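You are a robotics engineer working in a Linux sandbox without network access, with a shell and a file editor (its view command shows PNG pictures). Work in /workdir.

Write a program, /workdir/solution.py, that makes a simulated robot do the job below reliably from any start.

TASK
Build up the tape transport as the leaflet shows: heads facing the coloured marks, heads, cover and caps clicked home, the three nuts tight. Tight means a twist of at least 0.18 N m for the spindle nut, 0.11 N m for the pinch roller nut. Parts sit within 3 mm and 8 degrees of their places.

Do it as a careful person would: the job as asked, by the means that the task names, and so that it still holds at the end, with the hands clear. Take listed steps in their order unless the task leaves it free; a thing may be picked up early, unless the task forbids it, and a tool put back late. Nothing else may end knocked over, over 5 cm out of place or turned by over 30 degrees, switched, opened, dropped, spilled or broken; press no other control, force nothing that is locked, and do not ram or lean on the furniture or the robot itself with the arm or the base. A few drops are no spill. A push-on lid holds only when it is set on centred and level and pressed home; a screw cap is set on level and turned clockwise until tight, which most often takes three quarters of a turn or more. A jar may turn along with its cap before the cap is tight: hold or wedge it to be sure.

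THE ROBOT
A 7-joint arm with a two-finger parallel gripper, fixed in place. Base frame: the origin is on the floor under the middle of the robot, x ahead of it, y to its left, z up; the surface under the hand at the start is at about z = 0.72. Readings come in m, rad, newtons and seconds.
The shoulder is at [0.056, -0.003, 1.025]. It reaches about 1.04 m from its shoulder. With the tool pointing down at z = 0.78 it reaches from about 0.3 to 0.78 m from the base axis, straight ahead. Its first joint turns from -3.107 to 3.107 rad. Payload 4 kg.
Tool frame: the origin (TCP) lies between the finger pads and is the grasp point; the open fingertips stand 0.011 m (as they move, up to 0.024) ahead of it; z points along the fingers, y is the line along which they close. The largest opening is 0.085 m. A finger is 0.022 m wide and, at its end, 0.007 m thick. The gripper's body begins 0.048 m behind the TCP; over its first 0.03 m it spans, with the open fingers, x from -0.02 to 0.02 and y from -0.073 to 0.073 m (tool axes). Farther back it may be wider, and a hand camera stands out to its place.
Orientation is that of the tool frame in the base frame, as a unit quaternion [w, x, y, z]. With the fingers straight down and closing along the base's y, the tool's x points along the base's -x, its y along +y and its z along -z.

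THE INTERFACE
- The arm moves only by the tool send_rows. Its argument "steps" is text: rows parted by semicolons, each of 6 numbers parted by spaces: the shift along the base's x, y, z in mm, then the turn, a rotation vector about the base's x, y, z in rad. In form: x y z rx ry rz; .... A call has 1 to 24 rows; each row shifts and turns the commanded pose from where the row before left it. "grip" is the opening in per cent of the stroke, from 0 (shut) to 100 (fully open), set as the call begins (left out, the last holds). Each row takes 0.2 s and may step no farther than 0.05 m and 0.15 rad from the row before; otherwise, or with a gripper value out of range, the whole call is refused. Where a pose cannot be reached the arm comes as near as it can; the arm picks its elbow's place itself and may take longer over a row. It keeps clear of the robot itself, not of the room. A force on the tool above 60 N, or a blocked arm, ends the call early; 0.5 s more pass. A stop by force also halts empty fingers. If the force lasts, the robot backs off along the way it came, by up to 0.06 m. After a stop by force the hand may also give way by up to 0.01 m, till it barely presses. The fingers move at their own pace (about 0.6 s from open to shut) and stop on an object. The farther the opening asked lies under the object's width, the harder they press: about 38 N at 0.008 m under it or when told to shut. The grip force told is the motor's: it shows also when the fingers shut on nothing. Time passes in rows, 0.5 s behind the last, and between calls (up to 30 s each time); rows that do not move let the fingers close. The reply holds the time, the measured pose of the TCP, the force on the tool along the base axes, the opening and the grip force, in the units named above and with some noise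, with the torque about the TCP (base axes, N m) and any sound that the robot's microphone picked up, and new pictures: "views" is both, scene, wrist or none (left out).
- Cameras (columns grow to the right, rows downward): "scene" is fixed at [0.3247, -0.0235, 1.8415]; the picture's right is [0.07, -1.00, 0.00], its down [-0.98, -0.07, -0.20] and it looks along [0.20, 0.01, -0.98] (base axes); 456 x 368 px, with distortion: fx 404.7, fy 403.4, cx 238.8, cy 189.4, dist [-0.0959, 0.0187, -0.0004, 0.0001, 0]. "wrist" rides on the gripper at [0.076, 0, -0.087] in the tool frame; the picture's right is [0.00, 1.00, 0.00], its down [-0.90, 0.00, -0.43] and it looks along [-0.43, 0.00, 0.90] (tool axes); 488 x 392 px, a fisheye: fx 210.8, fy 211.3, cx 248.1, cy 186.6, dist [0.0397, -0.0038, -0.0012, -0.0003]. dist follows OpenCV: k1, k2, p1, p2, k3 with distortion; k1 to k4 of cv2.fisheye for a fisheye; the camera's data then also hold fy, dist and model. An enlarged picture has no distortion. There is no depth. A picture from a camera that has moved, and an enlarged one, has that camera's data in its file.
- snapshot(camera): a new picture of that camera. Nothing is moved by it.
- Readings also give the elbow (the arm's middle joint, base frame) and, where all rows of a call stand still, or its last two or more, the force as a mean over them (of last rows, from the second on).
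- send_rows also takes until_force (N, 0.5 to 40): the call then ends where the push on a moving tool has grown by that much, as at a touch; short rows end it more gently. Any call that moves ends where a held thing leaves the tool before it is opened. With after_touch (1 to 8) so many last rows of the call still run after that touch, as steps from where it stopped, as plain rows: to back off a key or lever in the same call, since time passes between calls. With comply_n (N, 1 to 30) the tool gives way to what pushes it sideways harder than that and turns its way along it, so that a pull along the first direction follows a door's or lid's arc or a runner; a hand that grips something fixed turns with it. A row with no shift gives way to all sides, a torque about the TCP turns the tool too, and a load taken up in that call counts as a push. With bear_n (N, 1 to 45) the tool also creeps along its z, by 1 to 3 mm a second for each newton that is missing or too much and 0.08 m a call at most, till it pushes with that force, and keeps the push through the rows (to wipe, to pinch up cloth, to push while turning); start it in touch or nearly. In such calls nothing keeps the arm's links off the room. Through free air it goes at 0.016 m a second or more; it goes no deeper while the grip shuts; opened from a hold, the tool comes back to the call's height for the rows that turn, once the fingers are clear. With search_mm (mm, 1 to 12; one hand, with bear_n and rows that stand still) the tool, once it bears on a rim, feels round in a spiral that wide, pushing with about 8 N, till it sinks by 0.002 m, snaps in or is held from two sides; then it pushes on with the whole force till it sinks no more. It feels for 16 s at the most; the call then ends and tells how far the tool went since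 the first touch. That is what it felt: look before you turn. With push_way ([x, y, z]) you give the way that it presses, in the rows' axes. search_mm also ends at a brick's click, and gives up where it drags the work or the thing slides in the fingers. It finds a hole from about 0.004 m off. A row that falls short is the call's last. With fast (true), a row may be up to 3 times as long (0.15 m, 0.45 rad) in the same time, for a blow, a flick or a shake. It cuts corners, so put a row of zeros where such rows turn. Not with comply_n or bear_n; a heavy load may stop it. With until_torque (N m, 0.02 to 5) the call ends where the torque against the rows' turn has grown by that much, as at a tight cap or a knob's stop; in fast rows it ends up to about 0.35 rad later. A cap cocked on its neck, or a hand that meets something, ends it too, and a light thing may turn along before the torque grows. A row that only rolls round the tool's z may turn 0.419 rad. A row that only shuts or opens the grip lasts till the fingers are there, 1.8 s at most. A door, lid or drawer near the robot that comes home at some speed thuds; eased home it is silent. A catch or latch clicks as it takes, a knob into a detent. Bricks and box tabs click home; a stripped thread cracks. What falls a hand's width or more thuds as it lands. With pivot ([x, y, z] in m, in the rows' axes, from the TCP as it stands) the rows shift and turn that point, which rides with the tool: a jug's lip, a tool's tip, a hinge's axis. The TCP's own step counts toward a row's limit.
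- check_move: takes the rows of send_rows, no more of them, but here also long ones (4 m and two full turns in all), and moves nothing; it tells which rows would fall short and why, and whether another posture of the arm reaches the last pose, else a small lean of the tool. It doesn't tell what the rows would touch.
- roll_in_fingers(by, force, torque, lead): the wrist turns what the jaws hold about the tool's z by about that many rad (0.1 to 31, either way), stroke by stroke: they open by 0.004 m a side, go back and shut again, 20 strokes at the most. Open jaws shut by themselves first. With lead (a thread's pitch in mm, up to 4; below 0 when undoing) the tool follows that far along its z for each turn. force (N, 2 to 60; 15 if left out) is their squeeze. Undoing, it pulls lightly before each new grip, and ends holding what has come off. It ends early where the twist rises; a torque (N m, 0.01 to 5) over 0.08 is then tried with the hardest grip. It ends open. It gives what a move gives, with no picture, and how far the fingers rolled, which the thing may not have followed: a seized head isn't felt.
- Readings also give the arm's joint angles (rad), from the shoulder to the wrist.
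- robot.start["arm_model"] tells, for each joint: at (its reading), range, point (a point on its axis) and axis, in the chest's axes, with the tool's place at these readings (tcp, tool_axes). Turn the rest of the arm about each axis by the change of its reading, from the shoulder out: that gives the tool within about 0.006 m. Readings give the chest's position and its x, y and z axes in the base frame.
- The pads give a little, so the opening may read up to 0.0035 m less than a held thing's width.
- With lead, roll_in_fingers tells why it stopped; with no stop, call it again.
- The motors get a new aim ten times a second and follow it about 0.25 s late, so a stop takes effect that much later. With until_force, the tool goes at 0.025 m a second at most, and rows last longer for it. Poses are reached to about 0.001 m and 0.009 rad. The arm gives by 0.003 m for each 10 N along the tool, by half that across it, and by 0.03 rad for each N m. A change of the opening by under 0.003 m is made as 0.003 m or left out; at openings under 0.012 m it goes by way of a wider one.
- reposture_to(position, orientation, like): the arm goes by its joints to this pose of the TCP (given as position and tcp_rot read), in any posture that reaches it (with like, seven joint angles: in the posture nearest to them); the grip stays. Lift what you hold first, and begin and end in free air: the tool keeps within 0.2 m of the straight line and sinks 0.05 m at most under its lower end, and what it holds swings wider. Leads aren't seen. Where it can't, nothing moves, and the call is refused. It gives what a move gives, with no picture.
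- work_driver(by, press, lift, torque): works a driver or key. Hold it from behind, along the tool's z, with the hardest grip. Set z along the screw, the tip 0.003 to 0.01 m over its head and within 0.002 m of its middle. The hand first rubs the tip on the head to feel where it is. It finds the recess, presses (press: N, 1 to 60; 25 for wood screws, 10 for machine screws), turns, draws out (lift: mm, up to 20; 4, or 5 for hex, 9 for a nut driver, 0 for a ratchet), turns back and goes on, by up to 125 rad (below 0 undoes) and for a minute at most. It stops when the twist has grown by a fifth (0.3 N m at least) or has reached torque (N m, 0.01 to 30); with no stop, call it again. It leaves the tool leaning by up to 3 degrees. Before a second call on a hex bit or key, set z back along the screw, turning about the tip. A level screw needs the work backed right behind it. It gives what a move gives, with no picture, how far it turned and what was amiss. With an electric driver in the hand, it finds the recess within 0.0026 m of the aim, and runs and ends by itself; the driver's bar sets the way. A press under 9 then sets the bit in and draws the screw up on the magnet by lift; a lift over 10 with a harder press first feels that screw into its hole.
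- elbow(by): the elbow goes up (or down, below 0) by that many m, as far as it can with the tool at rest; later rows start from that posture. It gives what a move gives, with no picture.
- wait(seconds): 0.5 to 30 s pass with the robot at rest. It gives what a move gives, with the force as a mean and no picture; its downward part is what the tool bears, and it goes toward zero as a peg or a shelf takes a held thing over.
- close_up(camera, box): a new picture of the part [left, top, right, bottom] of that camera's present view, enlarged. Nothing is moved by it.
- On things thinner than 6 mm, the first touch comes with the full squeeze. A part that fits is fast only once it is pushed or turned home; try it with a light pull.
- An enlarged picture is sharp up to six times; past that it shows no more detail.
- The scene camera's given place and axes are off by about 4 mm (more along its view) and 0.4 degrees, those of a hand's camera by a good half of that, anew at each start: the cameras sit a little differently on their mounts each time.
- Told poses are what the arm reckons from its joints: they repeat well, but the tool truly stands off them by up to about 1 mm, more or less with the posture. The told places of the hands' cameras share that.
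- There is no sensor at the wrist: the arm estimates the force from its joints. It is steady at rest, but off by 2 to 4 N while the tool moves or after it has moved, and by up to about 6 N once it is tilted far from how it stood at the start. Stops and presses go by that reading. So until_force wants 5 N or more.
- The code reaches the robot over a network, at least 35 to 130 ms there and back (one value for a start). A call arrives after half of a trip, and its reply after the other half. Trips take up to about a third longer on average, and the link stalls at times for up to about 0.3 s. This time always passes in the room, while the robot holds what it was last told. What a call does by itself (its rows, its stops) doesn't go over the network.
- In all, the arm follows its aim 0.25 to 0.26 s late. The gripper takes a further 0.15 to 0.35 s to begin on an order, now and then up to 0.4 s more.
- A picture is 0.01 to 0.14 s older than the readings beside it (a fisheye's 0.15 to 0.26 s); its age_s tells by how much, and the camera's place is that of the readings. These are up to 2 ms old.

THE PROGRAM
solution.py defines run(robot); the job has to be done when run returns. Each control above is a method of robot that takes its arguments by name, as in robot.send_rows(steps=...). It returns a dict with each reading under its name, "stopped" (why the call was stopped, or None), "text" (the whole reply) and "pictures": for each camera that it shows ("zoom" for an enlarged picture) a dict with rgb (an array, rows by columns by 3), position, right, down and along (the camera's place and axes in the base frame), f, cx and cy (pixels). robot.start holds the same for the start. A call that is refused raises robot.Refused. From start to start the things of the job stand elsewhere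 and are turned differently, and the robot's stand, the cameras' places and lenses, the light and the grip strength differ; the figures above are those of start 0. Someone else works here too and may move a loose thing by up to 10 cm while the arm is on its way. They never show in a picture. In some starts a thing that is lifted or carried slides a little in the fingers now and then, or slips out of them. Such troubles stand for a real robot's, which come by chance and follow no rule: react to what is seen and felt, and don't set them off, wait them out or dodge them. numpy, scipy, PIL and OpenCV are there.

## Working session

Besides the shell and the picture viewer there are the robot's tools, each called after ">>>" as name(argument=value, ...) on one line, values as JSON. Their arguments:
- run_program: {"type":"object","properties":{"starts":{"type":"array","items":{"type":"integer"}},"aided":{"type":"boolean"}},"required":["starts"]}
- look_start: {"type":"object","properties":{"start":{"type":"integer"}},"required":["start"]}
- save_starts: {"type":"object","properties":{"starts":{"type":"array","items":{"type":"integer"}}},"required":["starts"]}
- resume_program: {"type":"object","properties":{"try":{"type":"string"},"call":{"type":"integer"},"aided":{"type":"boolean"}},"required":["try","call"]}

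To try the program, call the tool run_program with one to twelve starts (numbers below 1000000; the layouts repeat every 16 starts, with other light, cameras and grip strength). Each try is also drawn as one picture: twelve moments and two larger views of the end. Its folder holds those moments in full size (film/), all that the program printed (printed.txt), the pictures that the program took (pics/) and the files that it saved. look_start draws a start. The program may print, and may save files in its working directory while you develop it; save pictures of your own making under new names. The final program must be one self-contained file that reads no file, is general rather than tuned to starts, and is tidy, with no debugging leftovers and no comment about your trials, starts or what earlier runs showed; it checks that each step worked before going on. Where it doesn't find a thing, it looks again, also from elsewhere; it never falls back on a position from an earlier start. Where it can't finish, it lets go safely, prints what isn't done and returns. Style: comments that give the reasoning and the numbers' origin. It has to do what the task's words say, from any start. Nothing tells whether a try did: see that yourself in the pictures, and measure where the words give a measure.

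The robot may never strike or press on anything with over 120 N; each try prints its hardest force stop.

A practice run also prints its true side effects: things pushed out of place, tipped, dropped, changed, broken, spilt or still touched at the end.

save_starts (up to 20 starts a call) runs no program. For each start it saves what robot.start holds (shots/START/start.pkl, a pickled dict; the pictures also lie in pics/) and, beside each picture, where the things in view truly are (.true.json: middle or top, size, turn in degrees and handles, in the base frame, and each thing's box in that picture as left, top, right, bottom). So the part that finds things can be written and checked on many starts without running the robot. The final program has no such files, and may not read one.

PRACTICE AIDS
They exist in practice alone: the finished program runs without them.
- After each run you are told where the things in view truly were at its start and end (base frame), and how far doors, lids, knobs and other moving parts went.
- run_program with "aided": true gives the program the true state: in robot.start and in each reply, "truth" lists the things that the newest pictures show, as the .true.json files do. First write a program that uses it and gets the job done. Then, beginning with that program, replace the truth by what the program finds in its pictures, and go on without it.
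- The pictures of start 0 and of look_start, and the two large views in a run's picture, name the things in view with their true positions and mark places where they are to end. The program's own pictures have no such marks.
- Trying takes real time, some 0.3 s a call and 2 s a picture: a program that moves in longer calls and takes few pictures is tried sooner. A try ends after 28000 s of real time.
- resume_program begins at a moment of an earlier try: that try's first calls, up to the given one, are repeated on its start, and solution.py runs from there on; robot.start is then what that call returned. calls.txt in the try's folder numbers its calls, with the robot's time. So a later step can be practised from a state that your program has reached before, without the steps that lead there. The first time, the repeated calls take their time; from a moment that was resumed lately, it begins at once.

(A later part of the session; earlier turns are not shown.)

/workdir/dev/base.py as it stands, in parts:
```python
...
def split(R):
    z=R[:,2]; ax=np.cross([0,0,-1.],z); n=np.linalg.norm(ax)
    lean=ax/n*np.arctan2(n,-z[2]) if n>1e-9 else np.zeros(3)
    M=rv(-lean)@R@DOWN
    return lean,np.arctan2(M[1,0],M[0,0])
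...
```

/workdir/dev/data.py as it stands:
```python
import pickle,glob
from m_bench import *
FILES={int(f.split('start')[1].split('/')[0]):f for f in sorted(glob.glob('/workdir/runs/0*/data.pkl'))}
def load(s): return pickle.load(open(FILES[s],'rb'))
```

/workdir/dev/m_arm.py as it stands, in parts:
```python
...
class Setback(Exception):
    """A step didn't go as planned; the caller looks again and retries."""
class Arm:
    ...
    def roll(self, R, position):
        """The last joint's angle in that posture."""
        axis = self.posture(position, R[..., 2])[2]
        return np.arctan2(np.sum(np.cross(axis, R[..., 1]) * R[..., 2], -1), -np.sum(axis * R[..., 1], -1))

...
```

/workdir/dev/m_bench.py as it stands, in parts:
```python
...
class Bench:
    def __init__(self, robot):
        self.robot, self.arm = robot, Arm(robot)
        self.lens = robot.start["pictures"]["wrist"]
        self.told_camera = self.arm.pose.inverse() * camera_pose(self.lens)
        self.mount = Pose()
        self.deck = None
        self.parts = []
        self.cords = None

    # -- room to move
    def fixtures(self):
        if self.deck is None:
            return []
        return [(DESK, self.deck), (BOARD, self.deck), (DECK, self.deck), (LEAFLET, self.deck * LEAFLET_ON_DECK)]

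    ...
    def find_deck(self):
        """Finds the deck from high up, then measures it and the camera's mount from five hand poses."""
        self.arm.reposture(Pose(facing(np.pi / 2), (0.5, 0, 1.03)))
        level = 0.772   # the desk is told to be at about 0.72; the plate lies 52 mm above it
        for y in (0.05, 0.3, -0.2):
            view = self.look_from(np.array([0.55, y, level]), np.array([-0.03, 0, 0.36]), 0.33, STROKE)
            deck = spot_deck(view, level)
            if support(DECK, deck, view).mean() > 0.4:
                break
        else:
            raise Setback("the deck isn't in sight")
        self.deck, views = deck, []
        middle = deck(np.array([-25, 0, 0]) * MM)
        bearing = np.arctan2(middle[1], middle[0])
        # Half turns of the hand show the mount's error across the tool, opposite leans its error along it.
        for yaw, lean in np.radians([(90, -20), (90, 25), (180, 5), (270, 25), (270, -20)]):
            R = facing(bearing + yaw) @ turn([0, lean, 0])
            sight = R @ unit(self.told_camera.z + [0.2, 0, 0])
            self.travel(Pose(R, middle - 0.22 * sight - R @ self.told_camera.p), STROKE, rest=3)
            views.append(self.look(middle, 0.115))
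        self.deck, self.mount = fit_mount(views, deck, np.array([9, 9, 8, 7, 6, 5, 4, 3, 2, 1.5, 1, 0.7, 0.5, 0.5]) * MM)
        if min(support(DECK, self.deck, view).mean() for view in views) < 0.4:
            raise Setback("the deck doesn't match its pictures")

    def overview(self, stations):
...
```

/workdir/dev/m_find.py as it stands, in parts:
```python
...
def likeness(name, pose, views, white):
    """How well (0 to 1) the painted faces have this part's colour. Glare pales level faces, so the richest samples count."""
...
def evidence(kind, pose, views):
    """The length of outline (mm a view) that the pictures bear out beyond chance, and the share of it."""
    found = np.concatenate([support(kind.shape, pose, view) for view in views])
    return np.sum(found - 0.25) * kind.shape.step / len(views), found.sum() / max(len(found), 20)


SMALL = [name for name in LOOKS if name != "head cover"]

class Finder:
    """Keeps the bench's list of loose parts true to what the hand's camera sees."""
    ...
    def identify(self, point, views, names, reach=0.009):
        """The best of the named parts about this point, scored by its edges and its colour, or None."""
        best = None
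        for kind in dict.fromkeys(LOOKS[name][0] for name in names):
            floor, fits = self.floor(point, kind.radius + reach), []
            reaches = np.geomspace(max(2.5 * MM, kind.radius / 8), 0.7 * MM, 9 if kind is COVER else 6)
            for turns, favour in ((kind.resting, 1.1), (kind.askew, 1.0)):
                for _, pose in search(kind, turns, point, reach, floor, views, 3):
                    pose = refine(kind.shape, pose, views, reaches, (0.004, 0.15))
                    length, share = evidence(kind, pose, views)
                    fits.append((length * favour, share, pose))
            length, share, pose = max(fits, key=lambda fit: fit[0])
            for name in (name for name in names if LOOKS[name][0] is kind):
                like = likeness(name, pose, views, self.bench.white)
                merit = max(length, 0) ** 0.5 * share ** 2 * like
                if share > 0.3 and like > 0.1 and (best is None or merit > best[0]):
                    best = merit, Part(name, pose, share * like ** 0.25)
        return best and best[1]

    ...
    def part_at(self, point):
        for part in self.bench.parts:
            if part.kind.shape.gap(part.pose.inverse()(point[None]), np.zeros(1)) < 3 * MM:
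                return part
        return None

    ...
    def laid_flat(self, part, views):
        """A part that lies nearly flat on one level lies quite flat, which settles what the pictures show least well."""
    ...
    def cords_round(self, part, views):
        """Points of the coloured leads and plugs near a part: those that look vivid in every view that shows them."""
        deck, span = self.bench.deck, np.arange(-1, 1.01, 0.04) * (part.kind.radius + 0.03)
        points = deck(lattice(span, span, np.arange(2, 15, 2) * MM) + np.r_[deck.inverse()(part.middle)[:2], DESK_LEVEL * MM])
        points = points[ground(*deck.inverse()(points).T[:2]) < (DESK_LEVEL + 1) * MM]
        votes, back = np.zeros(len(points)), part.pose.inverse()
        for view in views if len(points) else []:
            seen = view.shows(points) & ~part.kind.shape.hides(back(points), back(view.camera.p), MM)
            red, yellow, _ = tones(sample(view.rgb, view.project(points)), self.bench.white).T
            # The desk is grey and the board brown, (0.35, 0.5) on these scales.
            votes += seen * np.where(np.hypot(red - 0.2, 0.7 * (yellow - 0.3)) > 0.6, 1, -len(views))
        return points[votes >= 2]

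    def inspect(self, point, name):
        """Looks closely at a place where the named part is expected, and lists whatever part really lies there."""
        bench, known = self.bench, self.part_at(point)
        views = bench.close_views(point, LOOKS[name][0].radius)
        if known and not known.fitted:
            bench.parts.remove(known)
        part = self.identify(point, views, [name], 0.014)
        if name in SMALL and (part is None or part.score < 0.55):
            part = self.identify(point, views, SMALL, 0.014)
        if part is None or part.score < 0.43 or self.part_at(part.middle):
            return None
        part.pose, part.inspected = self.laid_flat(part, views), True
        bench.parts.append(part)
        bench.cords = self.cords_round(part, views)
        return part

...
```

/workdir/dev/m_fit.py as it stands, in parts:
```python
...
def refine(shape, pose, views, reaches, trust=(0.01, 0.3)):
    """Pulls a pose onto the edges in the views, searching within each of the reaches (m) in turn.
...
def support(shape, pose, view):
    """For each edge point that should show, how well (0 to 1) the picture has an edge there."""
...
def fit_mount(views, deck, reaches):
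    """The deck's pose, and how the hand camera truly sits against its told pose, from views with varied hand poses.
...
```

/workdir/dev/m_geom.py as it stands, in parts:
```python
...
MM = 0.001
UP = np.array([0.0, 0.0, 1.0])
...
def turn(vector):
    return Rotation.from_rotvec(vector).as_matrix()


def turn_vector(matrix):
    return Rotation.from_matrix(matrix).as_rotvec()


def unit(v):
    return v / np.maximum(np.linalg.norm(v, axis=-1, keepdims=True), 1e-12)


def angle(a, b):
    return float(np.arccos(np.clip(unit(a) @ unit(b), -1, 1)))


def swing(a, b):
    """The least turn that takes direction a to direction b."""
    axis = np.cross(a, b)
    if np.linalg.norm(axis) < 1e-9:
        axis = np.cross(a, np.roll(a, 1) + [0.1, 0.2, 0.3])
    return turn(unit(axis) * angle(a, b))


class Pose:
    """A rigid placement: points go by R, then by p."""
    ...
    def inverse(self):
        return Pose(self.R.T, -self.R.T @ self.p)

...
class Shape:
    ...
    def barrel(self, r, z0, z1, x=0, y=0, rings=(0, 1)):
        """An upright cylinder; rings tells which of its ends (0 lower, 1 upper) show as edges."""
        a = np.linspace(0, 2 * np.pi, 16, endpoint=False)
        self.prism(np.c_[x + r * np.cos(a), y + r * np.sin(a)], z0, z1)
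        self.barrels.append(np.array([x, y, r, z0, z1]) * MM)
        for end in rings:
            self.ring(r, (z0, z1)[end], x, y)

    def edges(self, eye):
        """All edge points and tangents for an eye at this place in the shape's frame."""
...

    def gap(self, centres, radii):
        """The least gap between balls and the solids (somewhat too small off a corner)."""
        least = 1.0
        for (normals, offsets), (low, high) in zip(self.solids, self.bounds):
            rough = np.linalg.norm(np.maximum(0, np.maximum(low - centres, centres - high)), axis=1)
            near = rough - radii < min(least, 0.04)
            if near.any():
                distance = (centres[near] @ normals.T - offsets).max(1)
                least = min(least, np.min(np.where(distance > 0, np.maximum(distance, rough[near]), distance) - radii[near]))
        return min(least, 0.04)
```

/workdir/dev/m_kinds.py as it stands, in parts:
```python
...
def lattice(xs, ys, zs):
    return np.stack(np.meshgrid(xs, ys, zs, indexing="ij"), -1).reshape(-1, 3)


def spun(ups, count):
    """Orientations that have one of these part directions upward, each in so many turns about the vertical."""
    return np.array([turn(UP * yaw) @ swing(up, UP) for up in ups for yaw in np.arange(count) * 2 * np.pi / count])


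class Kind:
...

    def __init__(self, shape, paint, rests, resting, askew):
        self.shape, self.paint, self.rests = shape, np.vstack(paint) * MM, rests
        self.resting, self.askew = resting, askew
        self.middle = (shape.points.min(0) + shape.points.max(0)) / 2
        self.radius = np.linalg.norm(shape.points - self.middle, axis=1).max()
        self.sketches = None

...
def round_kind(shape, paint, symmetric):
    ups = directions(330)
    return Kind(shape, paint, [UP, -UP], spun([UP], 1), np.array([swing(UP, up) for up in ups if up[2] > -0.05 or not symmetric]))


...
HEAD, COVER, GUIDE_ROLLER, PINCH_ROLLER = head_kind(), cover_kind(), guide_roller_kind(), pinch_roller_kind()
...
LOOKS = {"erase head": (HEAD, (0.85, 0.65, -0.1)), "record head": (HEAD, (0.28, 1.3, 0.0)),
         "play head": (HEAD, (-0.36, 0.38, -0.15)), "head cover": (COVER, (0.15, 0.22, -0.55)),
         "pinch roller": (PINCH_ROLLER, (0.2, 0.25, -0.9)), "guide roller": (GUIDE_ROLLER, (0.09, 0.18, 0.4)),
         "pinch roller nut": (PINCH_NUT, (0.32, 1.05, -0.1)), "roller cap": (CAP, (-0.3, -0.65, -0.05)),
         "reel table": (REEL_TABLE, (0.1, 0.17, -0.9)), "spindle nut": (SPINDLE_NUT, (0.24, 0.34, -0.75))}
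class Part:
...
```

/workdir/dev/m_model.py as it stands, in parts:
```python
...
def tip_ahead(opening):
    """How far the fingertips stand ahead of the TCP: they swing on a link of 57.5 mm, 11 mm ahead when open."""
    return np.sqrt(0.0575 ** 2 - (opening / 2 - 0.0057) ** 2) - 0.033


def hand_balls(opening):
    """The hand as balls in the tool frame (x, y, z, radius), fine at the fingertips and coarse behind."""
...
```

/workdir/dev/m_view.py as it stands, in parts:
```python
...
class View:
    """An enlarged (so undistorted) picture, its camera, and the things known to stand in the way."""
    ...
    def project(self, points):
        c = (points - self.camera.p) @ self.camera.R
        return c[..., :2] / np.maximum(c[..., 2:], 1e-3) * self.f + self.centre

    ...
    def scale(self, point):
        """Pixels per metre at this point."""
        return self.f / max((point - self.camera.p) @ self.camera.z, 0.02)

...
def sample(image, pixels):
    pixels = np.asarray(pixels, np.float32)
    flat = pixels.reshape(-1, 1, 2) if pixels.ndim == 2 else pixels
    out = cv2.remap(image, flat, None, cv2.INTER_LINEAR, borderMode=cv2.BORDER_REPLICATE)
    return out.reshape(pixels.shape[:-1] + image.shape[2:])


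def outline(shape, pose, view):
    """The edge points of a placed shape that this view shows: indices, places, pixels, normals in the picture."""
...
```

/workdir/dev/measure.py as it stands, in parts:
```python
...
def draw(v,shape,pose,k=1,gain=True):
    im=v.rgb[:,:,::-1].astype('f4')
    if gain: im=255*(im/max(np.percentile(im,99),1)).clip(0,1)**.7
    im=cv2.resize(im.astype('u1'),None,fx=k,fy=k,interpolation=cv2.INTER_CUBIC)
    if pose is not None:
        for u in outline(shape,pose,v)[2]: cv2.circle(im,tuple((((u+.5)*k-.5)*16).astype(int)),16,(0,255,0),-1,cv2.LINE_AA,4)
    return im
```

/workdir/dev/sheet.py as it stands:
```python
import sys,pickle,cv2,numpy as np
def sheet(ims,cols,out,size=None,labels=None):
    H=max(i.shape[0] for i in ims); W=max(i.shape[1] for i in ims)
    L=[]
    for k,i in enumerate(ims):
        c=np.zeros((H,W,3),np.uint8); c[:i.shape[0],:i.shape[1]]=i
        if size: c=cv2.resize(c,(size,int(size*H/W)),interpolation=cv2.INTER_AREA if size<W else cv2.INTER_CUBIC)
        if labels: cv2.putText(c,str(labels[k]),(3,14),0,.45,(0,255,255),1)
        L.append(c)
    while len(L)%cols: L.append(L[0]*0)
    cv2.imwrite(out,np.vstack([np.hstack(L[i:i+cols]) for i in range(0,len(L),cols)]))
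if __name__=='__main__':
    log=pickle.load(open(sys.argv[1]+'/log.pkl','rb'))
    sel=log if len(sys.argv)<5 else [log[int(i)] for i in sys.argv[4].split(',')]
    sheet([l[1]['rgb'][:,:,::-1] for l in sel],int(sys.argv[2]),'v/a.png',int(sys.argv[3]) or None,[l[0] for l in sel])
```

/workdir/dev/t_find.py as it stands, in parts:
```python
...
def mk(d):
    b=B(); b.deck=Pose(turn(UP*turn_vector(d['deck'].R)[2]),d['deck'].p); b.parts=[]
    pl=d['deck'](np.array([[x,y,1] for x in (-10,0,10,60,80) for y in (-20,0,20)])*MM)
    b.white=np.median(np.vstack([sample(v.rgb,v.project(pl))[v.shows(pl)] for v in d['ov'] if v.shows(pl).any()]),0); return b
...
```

View /workdir/v/a.png

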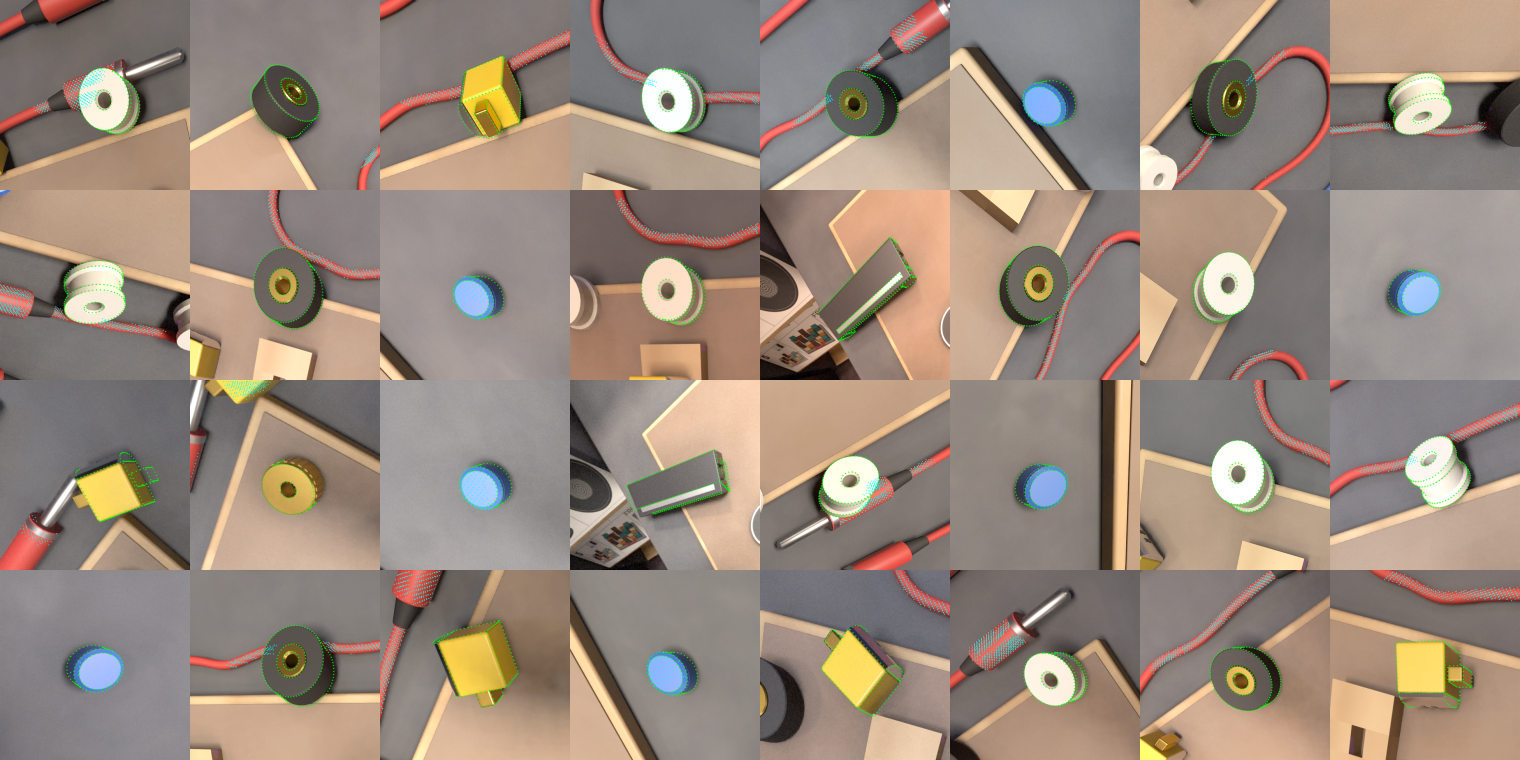

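```bash
cd /workdir/dev; cat > t_edges.py <<'E'
from t_find import *
import pickle,os,collections
from measure import draw
from sheet import sheet
fits=pickle.load(open('/tmp/fits.pkl','rb')) if os.path.exists('/tmp/fits.pkl') else {}
stat=collections.defaultdict(list); want=sys.argv[1:]
for s in FILES:
    d=load(s); b=mk(d); f=Finder(b)
    for k,(tr,cv) in enumerate(d['close']):
        if not any(w in tr['name'] for w in want): continue
        if (s,k) not in fits:
            p=f.identify(np.array(tr['centre']),cv,[tr['name']],.006); fits[s,k]=p and (p.pose,p.score)
        if not fits[s,k] or fits[s,k][1]<.46 or (s==0 and 'head' in tr['name']): continue
        K=LOOKS[tr['name']][0]; pose=refine(K.shape,fits[s,k][0],cv,np.array([1.5,1,.7])*MM)
        for v in cv:
            idx,w,uv,nr=outline(K.shape,pose,v); su=support(K.shape,pose,v); P,T=K.shape.edges(pose.inverse()(v.camera.p))
            for i,x in zip(idx,su):
                p=P[i]*1000; t=abs(T[i])
                if K in (HEAD,COVER): key=tuple(None if t[a]>.99 else round(float(abs(p[a]) if a==1 else p[a]),1) for a in range(3)) if t.max()>.99 and i<len(K.shape.points) else ('arc',round(float(p[2]),1) if t[2]<.5 else 'side')
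                else: key=(round(float(np.hypot(p[0],p[1])),1),round(float(p[2]),1) if t[2]<.5 else 'side')
                stat[(tr['name'] if K is not HEAD else 'head',key)].append(x)
pickle.dump(fits,open('/tmp/fits.pkl','wb'))
for n in dict.fromkeys(k[0] for k in stat): print(n,'; '.join(f"{k[1]} {np.mean(v):.2f} n{len(v)}".replace('None','-') for k,v in sorted(stat.items(),key=str) if k[0]==n and len(v)>40))
E
python t_edges.py head reel guide cap "pinch roller"; cat > t_big.py <<'E'
from t_find import *
import pickle
from measure import draw
from sheet import sheet
fits=pickle.load(open('/tmp/fits.pkl','rb')); ims=[]
for s,n in [a.split(':') for a in sys.argv[1:]]:
    d=load(int(s))
    k,(tr,cv)=[(k,c) for k,c in enumerate(d['close']) if c[0]['name']==n][0]; K=LOOKS[n][0]
    for v in cv:
        p=np.array(tr['centre']); r=K.radius*1.25*v.scale(p); u=v.project(p); h=165
        v2=View(dict(rgb=cv2.warpAffine(v.rgb,np.array([[h/r,0,h-u[0]*h/r],[0,h/r,h-u[1]*h/r]]),(2*h,2*h),flags=cv2.INTER_CUBIC),f=v.f*h/r,cx=(v.centre[0]-u[0])*h/r+h,cy=(v.centre[1]-u[1])*h/r+h),v.camera)
        ims.append(draw(v2,K.shape,fits[int(s),k][0]))
sheet(ims,3 if len(ims)<7 else 6,'/workdir/v/a.png',None if len(ims)<7 else 260)
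E
python t_big.py "0:record head" "0:head cover" "7:erase head" "7:head cover" "28:play head" "7:reel table"
```

```text
guide roller (11.0, 'side') 0.60 n120; (12.5, 'side') 0.88 n708; (12.5, 0.0) 0.66 n2401; (12.5, 13.0) 0.53 n2496; (12.5, 16.0) 0.83 n4667; (12.5, 3.0) 0.77 n2496; (4.0, 16.0) 0.51 n1436
pinch roller (17.0, 'side') 0.84 n771; (17.0, 0.7) 0.64 n1535; (17.0, 14.8) 0.76 n3195; (4.3, 15.7) 0.71 n810; (8.0, 15.7) 0.66 n1485
head ('arc', 0.5) 0.57 n605; ('arc', 21.5) 0.54 n647; (-11.8, -, 0.5) 0.56 n156; (-11.8, -, 21.5) 0.56 n154; (-11.9, -, 0.5) 0.57 n161; (-11.9, -, 21.5) 0.53 n153; (-2.9, 5.6, -) 0.63 n633; (-2.9, -, -6.9) 0.58 n570; (-2.9, -, 0.0) 0.66 n206; (-8.0, 8.8, -) 0.74 n1846; (-8.0, -, 0.0) 0.59 n697; (-8.0, -, 22.0) 0.58 n626; (11.0, 8.8, -) 0.73 n2570; (11.0, -, 0.0) 0.49 n846; (11.0, -, 22.0) 0.50 n872; (2.9, 5.6, -) 0.66 n638; (2.9, -, -6.9) 0.68 n581; (2.9, -, 0.0) 0.64 n208; (-, 5.6, -6.9) 0.74 n686; (-, 5.6, 0.0) 0.75 n235; (-, 8.8, 0.0) 0.66 n1883; (-, 8.8, 22.0) 0.70 n2201
pinch roller nut (11.1, 13.0) 0.85 n2070; (11.5, 'side') 0.69 n720; (3.5, 13.0) 0.83 n630
roller cap (7.5, 'side') 0.83 n180; (7.5, 12.0) 0.81 n2790; (9.0, 'side') 0.78 n1260; (9.0, 0.0) 0.75 n1729; (9.0, 10.3) 0.85 n3330
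reel table (13.0, 'side') 0.67 n540; (13.0, 16.0) 0.57 n3600; (14.7, 10.6) 0.60 n425; (14.8, 10.6) 0.61 n2904; (26.2, 10.6) 0.58 n6030; (26.3, 10.6) 0.60 n1350; (27.0, 'side') 0.38 n895; (27.0, 0.0) 0.33 n3403; (27.0, 10.0) 0.55 n7560; (4.3, 16.0) 0.59 n1170
head cover (-13.9, -, 29.0) 0.78 n1287; (-19.0, 44.0, -) 0.43 n169; (-19.0, 58.0, -) 0.66 n248; (-19.0, -, 0.0) 0.75 n113; (-19.0, -, 18.0) 0.71 n435; (-19.0, -, 26.0) 0.40 n136; (-19.0, -, 28.6) 0.44 n1178; (-8.0, 58.0, -) 0.52 n78; (-8.8, -, 29.0) 0.77 n1287; (19.0, 58.0, -) 0.62 n250; (19.0, -, 0.0) 0.87 n569; (19.0, -, 28.6) 0.64 n1330; (-, 50.0, 29.0) 0.64 n78; (-, 58.0, 0.0) 0.56 n67; (-, 58.0, 26.0) 0.50 n78; (-, 58.0, 28.6) 0.58 n599
```

View /workdir/v/a.png

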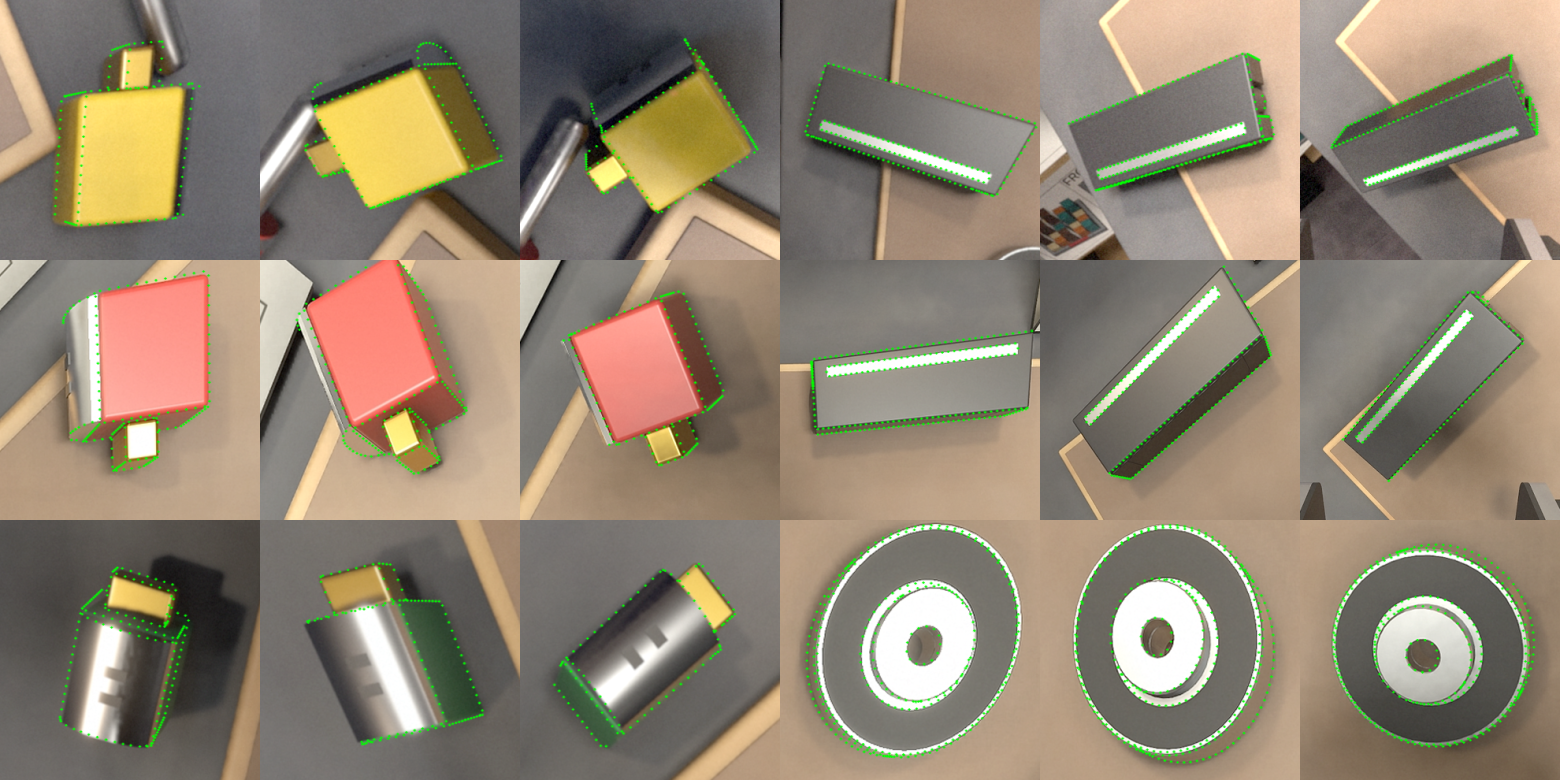

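```bash
cd /workdir/dev; python - <<'E'
s=open('m_find.py').read()
old=s[s.index("            floor, fits = self.floor"):s.index("            for name in (name for name in names if LOOKS")]
new='''            floor, fits = self.floor(point, kind.radius + reach), []
            reaches = np.geomspace(max(2.5 * MM, kind.radius / 8), 0.7 * MM, 10)
            for turns, favour in ((kind.resting, 1.1), (kind.askew, 1.0)):
                for _, pose in search(kind, turns, point, reach, floor, views, 6 if kind in (HEAD, COVER) else 2):
                    pose = refine(kind.shape, pose, views, reaches[::2], (0.004, 0.15))
                    fits.append((favour * evidence(kind, pose, views)[0], favour, pose))
            polished = []
            for _, favour, pose in sorted(fits, key=lambda fit: -fit[0])[:3 if kind in (HEAD, COVER) else 1]:
                pose = refine(kind.shape, pose, views, reaches[2:], (0.004, 0.15))
                length, share = evidence(kind, pose, views)
                polished.append((favour * length, share, pose))
            length, share, pose = max(polished, key=lambda fit: fit[0])
'''
s=s.replace(old,new).replace("back(view.camera.p), MM)","back(view.camera.p), 2 * MM)")
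open('m_find.py','w').write(s)
E
cat > t_rob.py <<'E'
from t_find import *
import pickle
fits=pickle.load(open('/tmp/fits.pkl','rb')); np.random.seed(1); n=0; t0=time.time(); lo=[]
for s in list(FILES)[int(sys.argv[1])::2]:
    d=load(s); b=mk(d); f=Finder(b)
    for k,(tr,cv) in enumerate(d['close']):
        if 'head' not in tr['name'] or not fits[s,k]: continue
        K=LOOKS[tr['name']][0]; ref=refine(K.shape,fits[s,k][0],cv,np.array([1.5,1,.7])*MM)
        for rep in range(3):
            p=f.identify(np.array(tr['centre'])+np.random.randn(3)*.004,cv,[tr['name']],.014); n+=1
            if p is None: print(s,tr['name'],'None'); continue
            a=np.degrees(np.linalg.norm(turn_vector(p.pose.R@ref.R.T))); e=np.linalg.norm(p.middle-ref(K.middle))*1000; lo.append((round(p.score,2),s,tr['name']))
            if a>2.5 or e>.8: print(s,tr['name'],f'a{a:.0f} e{e:.1f}',np.round(evidence(K,p.pose,cv),2),np.round(evidence(K,ref,cv),2))
print(n,time.time()-t0,sorted(lo)[:6:3])
E
export OMP_NUM_THREADS=1 OPENBLAS_NUM_THREADS=1; python t_rob.py 0 & python t_rob.py 1; wait
```

```text
0 record head a3 e1.9 [51.39  0.53] [52.71  0.53]
0 head cover a73 e2.6 [132.9    0.51] [241.92   0.63]
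18 record head a3 e0.6 [62.21  0.56] [66.26  0.56]
20 erase head a2 e1.7 [66.12  0.6 ] [70.22  0.63]
25 play head a3 e0.1 [84.34  0.65] [77.94  0.62]
25 play head a3 e0.1 [84.3   0.65] [77.94  0.62]
29 head cover a5 e9.9 [135.29   0.47] [281.82   0.64]
81 83.33926320075989 [(np.float64(0.45), 20, 'play head'), (np.float64(0.5), 20, 'play head')]
1 erase head a6 e0.2 [89.49  0.69] [67.55  0.61]
1 erase head a6 e0.2 [89.93  0.69] [67.55  0.61]
1 erase head a6 e0.2 [89.04  0.69] [67.55  0.61]
1 head cover a4 e5.1 [239.31   0.59] [112.74   0.41]
1 head cover a5 e5.2 [245.73   0.6 ] [112.74   0.41]
1 head cover a5 e5.2 [246.37   0.6 ] [112.74   0.41]
10 head cover a1 e1.0 [246.91   0.63] [281.37   0.69]
8 play head a3 e0.7 [54.35  0.52] [56.79  0.54]
96 97.94773316383362 [(np.float64(0.51), 8, 'play head'), (np.float64(0.52), 19, 'head cover')]
```

```bash
cd /workdir/dev; python - <<'E'
s=open('m_find.py').read()
s=s.replace('''SMALL = [''','''def jiggled(kind, pose, views):
    """Bevels show as double edges that a fit can stick on, so it is restarted from all round while that helps."""
    size = max(1.5 * MM, kind.radius / 9)
    best = evidence(kind, pose, views)[0]
    for _ in range(3):
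        before = best
        for step in np.vstack([np.eye(6), -np.eye(6)]) * np.repeat([size, 0.09], 3):
            R = pose.R @ turn(step[3:])
            trial = refine(kind.shape, Pose(R, pose(kind.middle + step[:3]) - R @ kind.middle), views,
                           np.geomspace(0.8 * size, 0.7 * MM, 6), (0.004, 0.15))
            if (length := evidence(kind, trial, views)[0]) > best:
                best, pose = length, trial
        if best < 1.03 * before:
            break
    return pose


SMALL = [''')
s=s.replace("        part.pose, part.inspected = self.laid_flat(part, views), True","        part.pose = jiggled(part.kind, part.pose, views)\n        part.pose, part.inspected = self.laid_flat(part, views), True")
open('m_find.py','w').write(s)
s=open('t_rob.py').read()
s=s.replace("ref=refine(K.shape,fits[s,k][0],cv,np.array([1.5,1,.7])*MM)","ref=jiggled(K,fits[s,k][0],cv); fits[s,k]=ref,1")
s=s.replace("            a=np.deg","            p.pose=jiggled(K,p.pose,cv)\n            a=np.deg").replace("range(3)","range(2)")
open('t_rob.py','w').write(s)
E
export OMP_NUM_THREADS=1 OPENBLAS_NUM_THREADS=1; python t_rob.py 0 & python t_rob.py 1; wait
```

```text
0 record head a4 e0.8 [58.54  0.54] [57.63  0.56]
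54 101.20119166374207 [(np.float64(0.5), 18, 'record head'), (np.float64(0.53), 0, 'record head')]
64 117.72932147979736 [(np.float64(0.41), 19, 'head cover'), (np.float64(0.53), 8, 'play head')]
```

```bash
cd /workdir/dev; python - <<'E'
s=open('m_find.py').read()
old=s[s.index("        if part is None or part.score < 0.43"):s.index("        bench.parts.append(part)\n        bench.cords")]
s=s.replace(old,'''        if part is None or self.part_at(part.middle):
            return None
        part.pose = jiggled(part.kind, part.pose, views)
        part.score = evidence(part.kind, part.pose, views)[1] * likeness(part.name, part.pose, views, bench.white) ** 0.25
        if part.score < 0.43:
            return None
        part.pose, part.inspected = self.laid_flat(part, views), True
''')
open('m_find.py','w').write(s)
s=open('m_bench.py').read()
s=s.replace("        self.cords = None\n","        self.cords = np.zeros((0, 3))\n        self.white = None\n")
s=s.replace('''        self.deck, self.mount = fit_mount(''','''        deck, self.mount = fit_mount(''')
s=s.replace('''        if min(support(DECK, self.deck, view).mean() for view in views) < 0.4:
            raise Setback("the deck doesn't match its pictures")
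''','''        if min(support(DECK, deck, view).mean() for view in views) < 0.5:
            raise Setback("the deck doesn't match its pictures")
        self.deck = Pose(swing(deck.z, UP) @ deck.R, deck.p)
        plate = deck(np.array([(x, y, 0) for x in (-20, -10, 0, 10) for y in (-20, 0, 20)]) * MM)
        self.white = np.median(np.vstack([sample(view.rgb, view.project(plate)) for view in views]), 0)
''')
open('m_bench.py','w').write(s)
s=open('m_geom.py').read()
i=s.index("    def gap(self")
s=s[:i]+'''    def gaps(self, centres, radii, limit):
        """For each set of balls (sets, balls, 3) its least gap to each solid, up to the limit; too small off a corner."""
        least = np.full((len(self.solids), len(centres)), limit)
        lowest, highest = (centres - radii[:, None]).min(1), (centres + radii[:, None]).max(1)
        for row, (normals, offsets), (low, high) in zip(least, self.solids, self.bounds):
            sets = np.flatnonzero(np.all((lowest < high + limit) & (highest > low - limit), 1))
            which, ball = np.nonzero(centres[sets, :, 2] - radii < high[2] + limit)
            points = centres[sets[which], ball]
            rough = np.linalg.norm(np.maximum(0, np.maximum(low - points, points - high)), axis=1)
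            near = rough - radii[ball] < limit
            distance = (points[near] @ normals.T - offsets).max(1)
            np.minimum.at(row, sets[which[near]], np.where(distance > 0, np.maximum(distance, rough[near]), distance) - radii[ball[near]])
        return least

    def gap(self, centres, radii):
        return self.gaps(centres[None], radii, 0.04).min()
'''
open('m_geom.py','w').write(s)
E
cat > m_plan.py <<'E'
from m_find import *
from scipy.spatial import cKDTree


# ---------------------------------------------------------------- choosing how to hold a part

class Holds:
    """All ways to hold a kind of part: tool poses in the part's frame, each with its width and a cost.

    A grip is a closing axis, the width along it, and the line or patch (mm) that the pads can bear on.
    """

    def __init__(self, grips, wanted, shifts, flips=(1, -1)):
        found = []
        for closing, width, contact, extra in grips:
            closing, middle = np.array(closing, float), contact.mean(0)
            first = -UP if closing[2] == 0 else X
            for lean, flip in itertools.product(np.radians(np.arange(-180, 180, 5)), flips):
                z, y = turn(closing * lean) @ first, closing * flip
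                R = np.c_[np.cross(y, z), y, z]
                for depth, shift in itertools.product(np.arange(-1, 13, 1.0), shifts):
                    tip = middle + R @ [shift, 0, depth]
                    local = (contact - tip) @ R
                    share = np.mean((np.abs(local[:, 0]) < 10.5) & (local[:, 2] < -0.3) & (local[:, 2] > -30))
                    if share >= wanted:
                        found.append((R, tip * MM - z * tip_ahead(width * MM), width * MM,
                                      extra + 3 * (1 - share) ** 2 + abs(shift) / max(40, 3 * max(shifts)) + 0.02 * depth))
        self.R, self.p, self.width, self.cost = map(np.array, zip(*found))

    def pose(self, i):
        return Pose(self.R[i], self.p[i])


@functools.cache
def holds_for(kind):
    if kind is HEAD:
        along = np.arange(1.5, 21)
        return Holds([(X, 23, lattice(-0.5, 0, along), 0), (Y, 18, lattice((-3, 1.5, 6), 0, along), 0.5),
                      (UP, 29, lattice(0, np.arange(-5, 5.1), 7.55), 1.5)], 0.55, (-6, -3, 0, 3, 6))
    if kind is COVER:
        return Holds([(X, 38, lattice(0, (-6, 0, 6), np.arange(19, 29)), 0)], 0.6, (0,))
    x, _, _, _, height = max(kind.shape.barrels, key=lambda barrel: (barrel[2], barrel[4])) / MM
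    radius = kind.shape.points[:, 0].max() / MM
    radius = max(barrel[2] for barrel in kind.shape.barrels) / MM
    return Holds([(Y, 2 * radius, lattice(0, 0, np.arange(0.5, height, 0.5)), 0)], 0.5, (-4, 0, 4), (1,))


def alike(kind, pose, symmetric):
    """The poses that can't be told from this one: a round part's turns about its axis, with its y level to begin with."""
    if kind in (HEAD, COVER):
        return [pose]
    middle, z = pose(kind.middle), pose.z * (-1 if symmetric and pose.z[2] < 0 else 1)
    y = unit(np.cross(z, UP if abs(z[2]) < 0.999 else middle))
    turns = [np.c_[np.cross(y, z), y, z] @ turn(UP * spin) for spin in np.radians(np.arange(0, 360, 10))]
    return [Pose(R, middle - R @ kind.middle) for R in turns]


# Free places on the deck's plate, between the head block and the reels, to put a part down for a better grip.
PARKING = [(4, 0), (0, 40), (0, -40), (-8, 110), (0, -100), (78, 0)]
SPREAD = 0.012      # how much wider than a part the fingers come down round it
LET_GO = 0.007      # and how much they open to leave it


class Planner:
    def __init__(self, bench):
        self.bench = bench

    def costs(self, part, holds, chosen, poses, spread):
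        """The cost of each chosen hold (rows) with the part at each pose (columns); infinite where the hand can't be."""
        bench = self.bench
        R = np.array([pose.R for pose in poses])[None] @ holds.R[chosen, None]
        p = np.stack([pose(holds.p[chosen]) for pose in poses], 1)
        costs = np.full(p.shape[:2], np.inf)
        fine = (R[..., 2, 2] < -0.45) & bench.arm.reaches(R, p) & bench.arm.reaches(R, p - 0.03 * R[..., 2])
        fine &= bench.arm.reaches(R, p + 0.03 * UP, -0.006)
        for width in np.unique(holds.width[chosen]):
            where = np.nonzero(fine & (holds.width[chosen] == width)[:, None])
            # The open hand, and the fingertips once more where they end up and on their way in.
            tips = hand_balls(width + spread)[:42]
            balls = np.vstack([hand_balls(width + spread), hand_balls(width)[:42], tips - [0, 0, 0.012, 0]])
            for block in np.array_split(np.array(where), len(where[0]) // 1500 + 1, 1):
                block = tuple(block)
                gaps = self.gaps(balls[:, :3] @ R[block].transpose(0, 2, 1) + p[block][:, None], balls[:, 3], part)
                cost = 1.5 * np.exp(-gaps / 0.002).sum(0) + 3 * (1 + R[block][:, 2, 2]) + 0.1 * bench.arm.roll(R[block], p[block]) ** 2
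                costs[block] = np.where(gaps.min(0) > 1.2 * MM, cost, np.inf)
        return costs

    def gaps(self, centres, radii, but):
        """Gaps from sets of balls to every solid and to the cords. Loose parts are less surely placed, so get 2 mm more."""
        bench = self.bench
        things = [(shape, pose, 0) for shape, pose in bench.fixtures()]
        things += [(part.kind.shape, part.pose, 0 if part.fitted else 2 * MM) for part in bench.parts if part is not but]
        gaps = [shape.gaps((centres - pose.p) @ pose.R, radii + margin, 0.014) for shape, pose, margin in things]
        if len(bench.cords):
            distance = cKDTree(bench.cords).query(centres, distance_upper_bound=0.02)[0]
            gaps.append(np.minimum((distance - radii).min(1), 0.014)[None])
        return np.vstack(gaps)

    def parking(self, part, up):
        """Free poses on the plate with this direction of the part upward."""
        kind, poses = part.kind, []
        for (x, y), R in itertools.product(PARKING, spun([up], 24)):
            points = (kind.shape.points - kind.middle) @ R.T
            pose = self.bench.deck * Pose(R, np.array([x * MM, y * MM, -points[:, 2].min()]) - R @ kind.middle)
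            poses.append(pose)
        centres = np.array([pose(kind.shape.points[::3]) for pose in poses])
        centres[..., 2] = np.maximum(centres[..., 2], self.bench.deck.p[2] + 6.5 * MM)
        free = self.gaps(centres, np.full(centres.shape[1], 6 * MM), part).min(0) > 0
        return [pose for pose, ok in zip(poses, free) if ok]

    def plan(self, part, goal, most_lean):
        """A hold, the part's pose as that hold meets it, its width's spread, and where to take it: to the goal
        (then None) if one hold does for both, else to a parking pose from which it gets on best."""
        kind, holds = part.kind, holds_for(part.kind)
        every = np.arange(len(holds.cost))
        poses, spread = alike(kind, part.pose, kind.symmetric), SPREAD
        now = self.costs(part, holds, every, poses, spread)
        if not np.isfinite(now).any():
            # Out of easy reach: the fingers come askew and turn the part square as they close.
            turns = [turn(UP * yaw) @ turn(np.cross(UP, unit(part.middle)) * lean) for yaw in (-0.4, -0.2, 0, 0.2, 0.4) for lean in (0, -0.17)]
            poses = [Pose(T @ pose.R, part.middle - T @ pose.R @ kind.middle) for T in turns for pose in poses[::3]]
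            spread = 2 * SPREAD
            now = self.costs(part, holds, every, poses, spread)
            now += [2 * np.linalg.norm(turn_vector(T)) ** 2 * 5 for T in turns for _ in range(len(poses) // len(turns))]
        taking = now.min(1) + holds.cost
        square = np.flatnonzero(-holds.R[:, 2, 2] > np.cos(most_lean + 0.01))
        fitting = np.full(len(every), np.inf)
        fitting[square] = self.costs(part, holds, square, alike(kind, goal, False), LET_GO).min(1)
        fitting += 6 * (1 + holds.R[:, 2, 2])
        best = np.argmin(taking + fitting)
        options = [(taking[best] + fitting[best], best, None)]
        first, second = self.varied(holds, taking), self.varied(holds, fitting + holds.cost)
        if options[0][0] > 6 and len(first):
            for up in kind.rests + ([X] if kind not in (HEAD, COVER) else []):
                if places := self.parking(part, up):
                    there = self.costs(part, holds, first, places, LET_GO) + taking[first, None]
                    onward = (self.costs(part, holds, second, places, SPREAD) + (fitting + holds.cost)[second, None]).min(0, initial=np.inf)
                    # A part that needs turning over gets there by steps, each with its top a quarter turn nearer to up.
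                    total = there + 2 + np.minimum(onward, 30 + 10 * angle(up, UP) + 20 * (up @ part.pose.R[2] > 0.9))
                    i, j = np.unravel_index(np.argmin(total), total.shape)
                    options.append((total[i, j], first[i], places[j]))
        cost, best, place = min(options, key=lambda option: option[0])
        if not np.isfinite(cost):
            raise Setback(f"no way to get hold of the {part.name}")
        self.cost = cost
        return holds.pose(best), holds.width[best], poses[np.argmin(now[best])], spread, place

    @staticmethod
    def varied(holds, costs):
        """The feasible holds, thinned to the three cheapest of each orientation."""
        kept, counts = [], collections.Counter()
        for i in np.argsort(costs)[:np.isfinite(costs).sum()]:
            counts[key := holds.R[i].tobytes()] += 1
            if counts[key] <= 3:
                kept.append(i)
        return np.array(kept, int)
E
sed -i '1i import collections\nimport functools\nimport itertools\n' m_geom.py
python - <<'E'
s=open('m_kinds.py').read()
s=s.replace("def __init__(self, shape, paint, rests, resting, askew):","def __init__(self, shape, paint, rests, resting, askew, symmetric=False):")
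s=s.replace("self.resting, self.askew = resting, askew","self.resting, self.askew, self.symmetric = resting, askew, symmetric")
s=s.replace("if up[2] > -0.05 or not symmetric]))","if up[2] > -0.05 or not symmetric]), symmetric)")
open('m_kinds.py','w').write(s)
s=open('m_plan.py').read()
s=s.replace('''    x, _, _, _, height = max(kind.shape.barrels, key=lambda barrel: (barrel[2], barrel[4])) / MM
    radius = kind.shape.points[:, 0].max() / MM
    radius = max(barrel[2] for barrel in kind.shape.barrels) / MM
''','''    _, _, radius, _, height = max(kind.shape.barrels, key=lambda barrel: (barrel[2], barrel[4])) / MM
''')
open('m_plan.py','w').write(s)
E
cat > t_plan.py <<'E'
from t_find import *
from m_plan import *
import pickle,os
st=pickle.load(open('/workdir/shots/0/start.pkl','rb'))
class R: start=st
REEL_TOP=COLLAR_TOP+16
JOB=[(n,(*at,BLOCK_TOP),42) for n,at in SLOTS.items()]+[('head cover',(*COVER_PLACE,BLOCK_TOP),25),('pinch roller',(*PINCH_POST,COLLAR_TOP),20)]+[('guide roller',(*a,COLLAR_TOP),20) for a in GUIDE_POSTS]+[('pinch roller nut',(*PINCH_POST,REEL_TOP),0)]+[('roller cap',(*a,REEL_TOP),10) for a in GUIDE_POSTS]+[('reel table',(*a,COLLAR_TOP),20) for a in SPINDLES]+[('spindle nut',(*a,REEL_TOP),0) for a in SPINDLES]
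def bench(s):
    d=load(s); b=Bench(R); m=mk(d); b.deck,b.white=m.deck,m.white; fn=f'/tmp/parts{s}.pkl'
    if not os.path.exists(fn):
        f=Finder(b); L=[]
        for tr,cv in d['close']:
            b.parts=[]; b.close_views=lambda p,r:cv; p=f.inspect(np.array(tr['centre']),tr['name'])
            if p: L.append((p.name,p.pose,b.cords))
        pickle.dump(L,open(fn,'wb'))
    b.parts=[]
    for n,pose,c in pickle.load(open(fn,'rb')): p=Part(n,pose); p.cords=c; b.parts.append(p)
    return b
if __name__=='__main__':
  for s in (list(FILES)[int(sys.argv[1])::2] if len(sys.argv)<3 else map(int,sys.argv[1:])):
    b=bench(s); P=Planner(b); out=[]; t0=time.time()
    for n,at,lean in JOB:
        ps=[p for p in b.parts if p.name==n and not p.fitted]
        if not ps: continue
        p=ps[0]; b.cords=p.cords; goal=b.deck*Pose(p=np.array(at)*MM); o=''.join(w[0] for w in n.split())+':'
        for k in range(4):
            try: hold,w,pose,spread,place=P.plan(p,goal,np.radians(lean))
            except Setback: o+='FAIL'; break
            o+=f"{P.cost:.0f}({np.degrees(angle((pose*hold).z,-UP)):.0f}{'*' if spread>SPREAD else ''}"+(f'w{w*1000:.0f}' if p.kind is HEAD else '')+(f',{np.degrees(angle(hold.z,-UP)):.0f})' if place is None else ')')
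            if place is None: break
            p.pose=place
        p.pose,p.fitted=goal,True; out.append(o)
    print(s,f'{time.time()-t0:.0f}s',' '.join(out))
E
export OMP_NUM_THREADS=1 OPENBLAS_NUM_THREADS=1; python t_plan.py 0 & python t_plan.py 1; wait
```

```text
Still running in the background as job /tmp/bash_jobs.1000/aeb2f17dbe65 (pid 2759).
```

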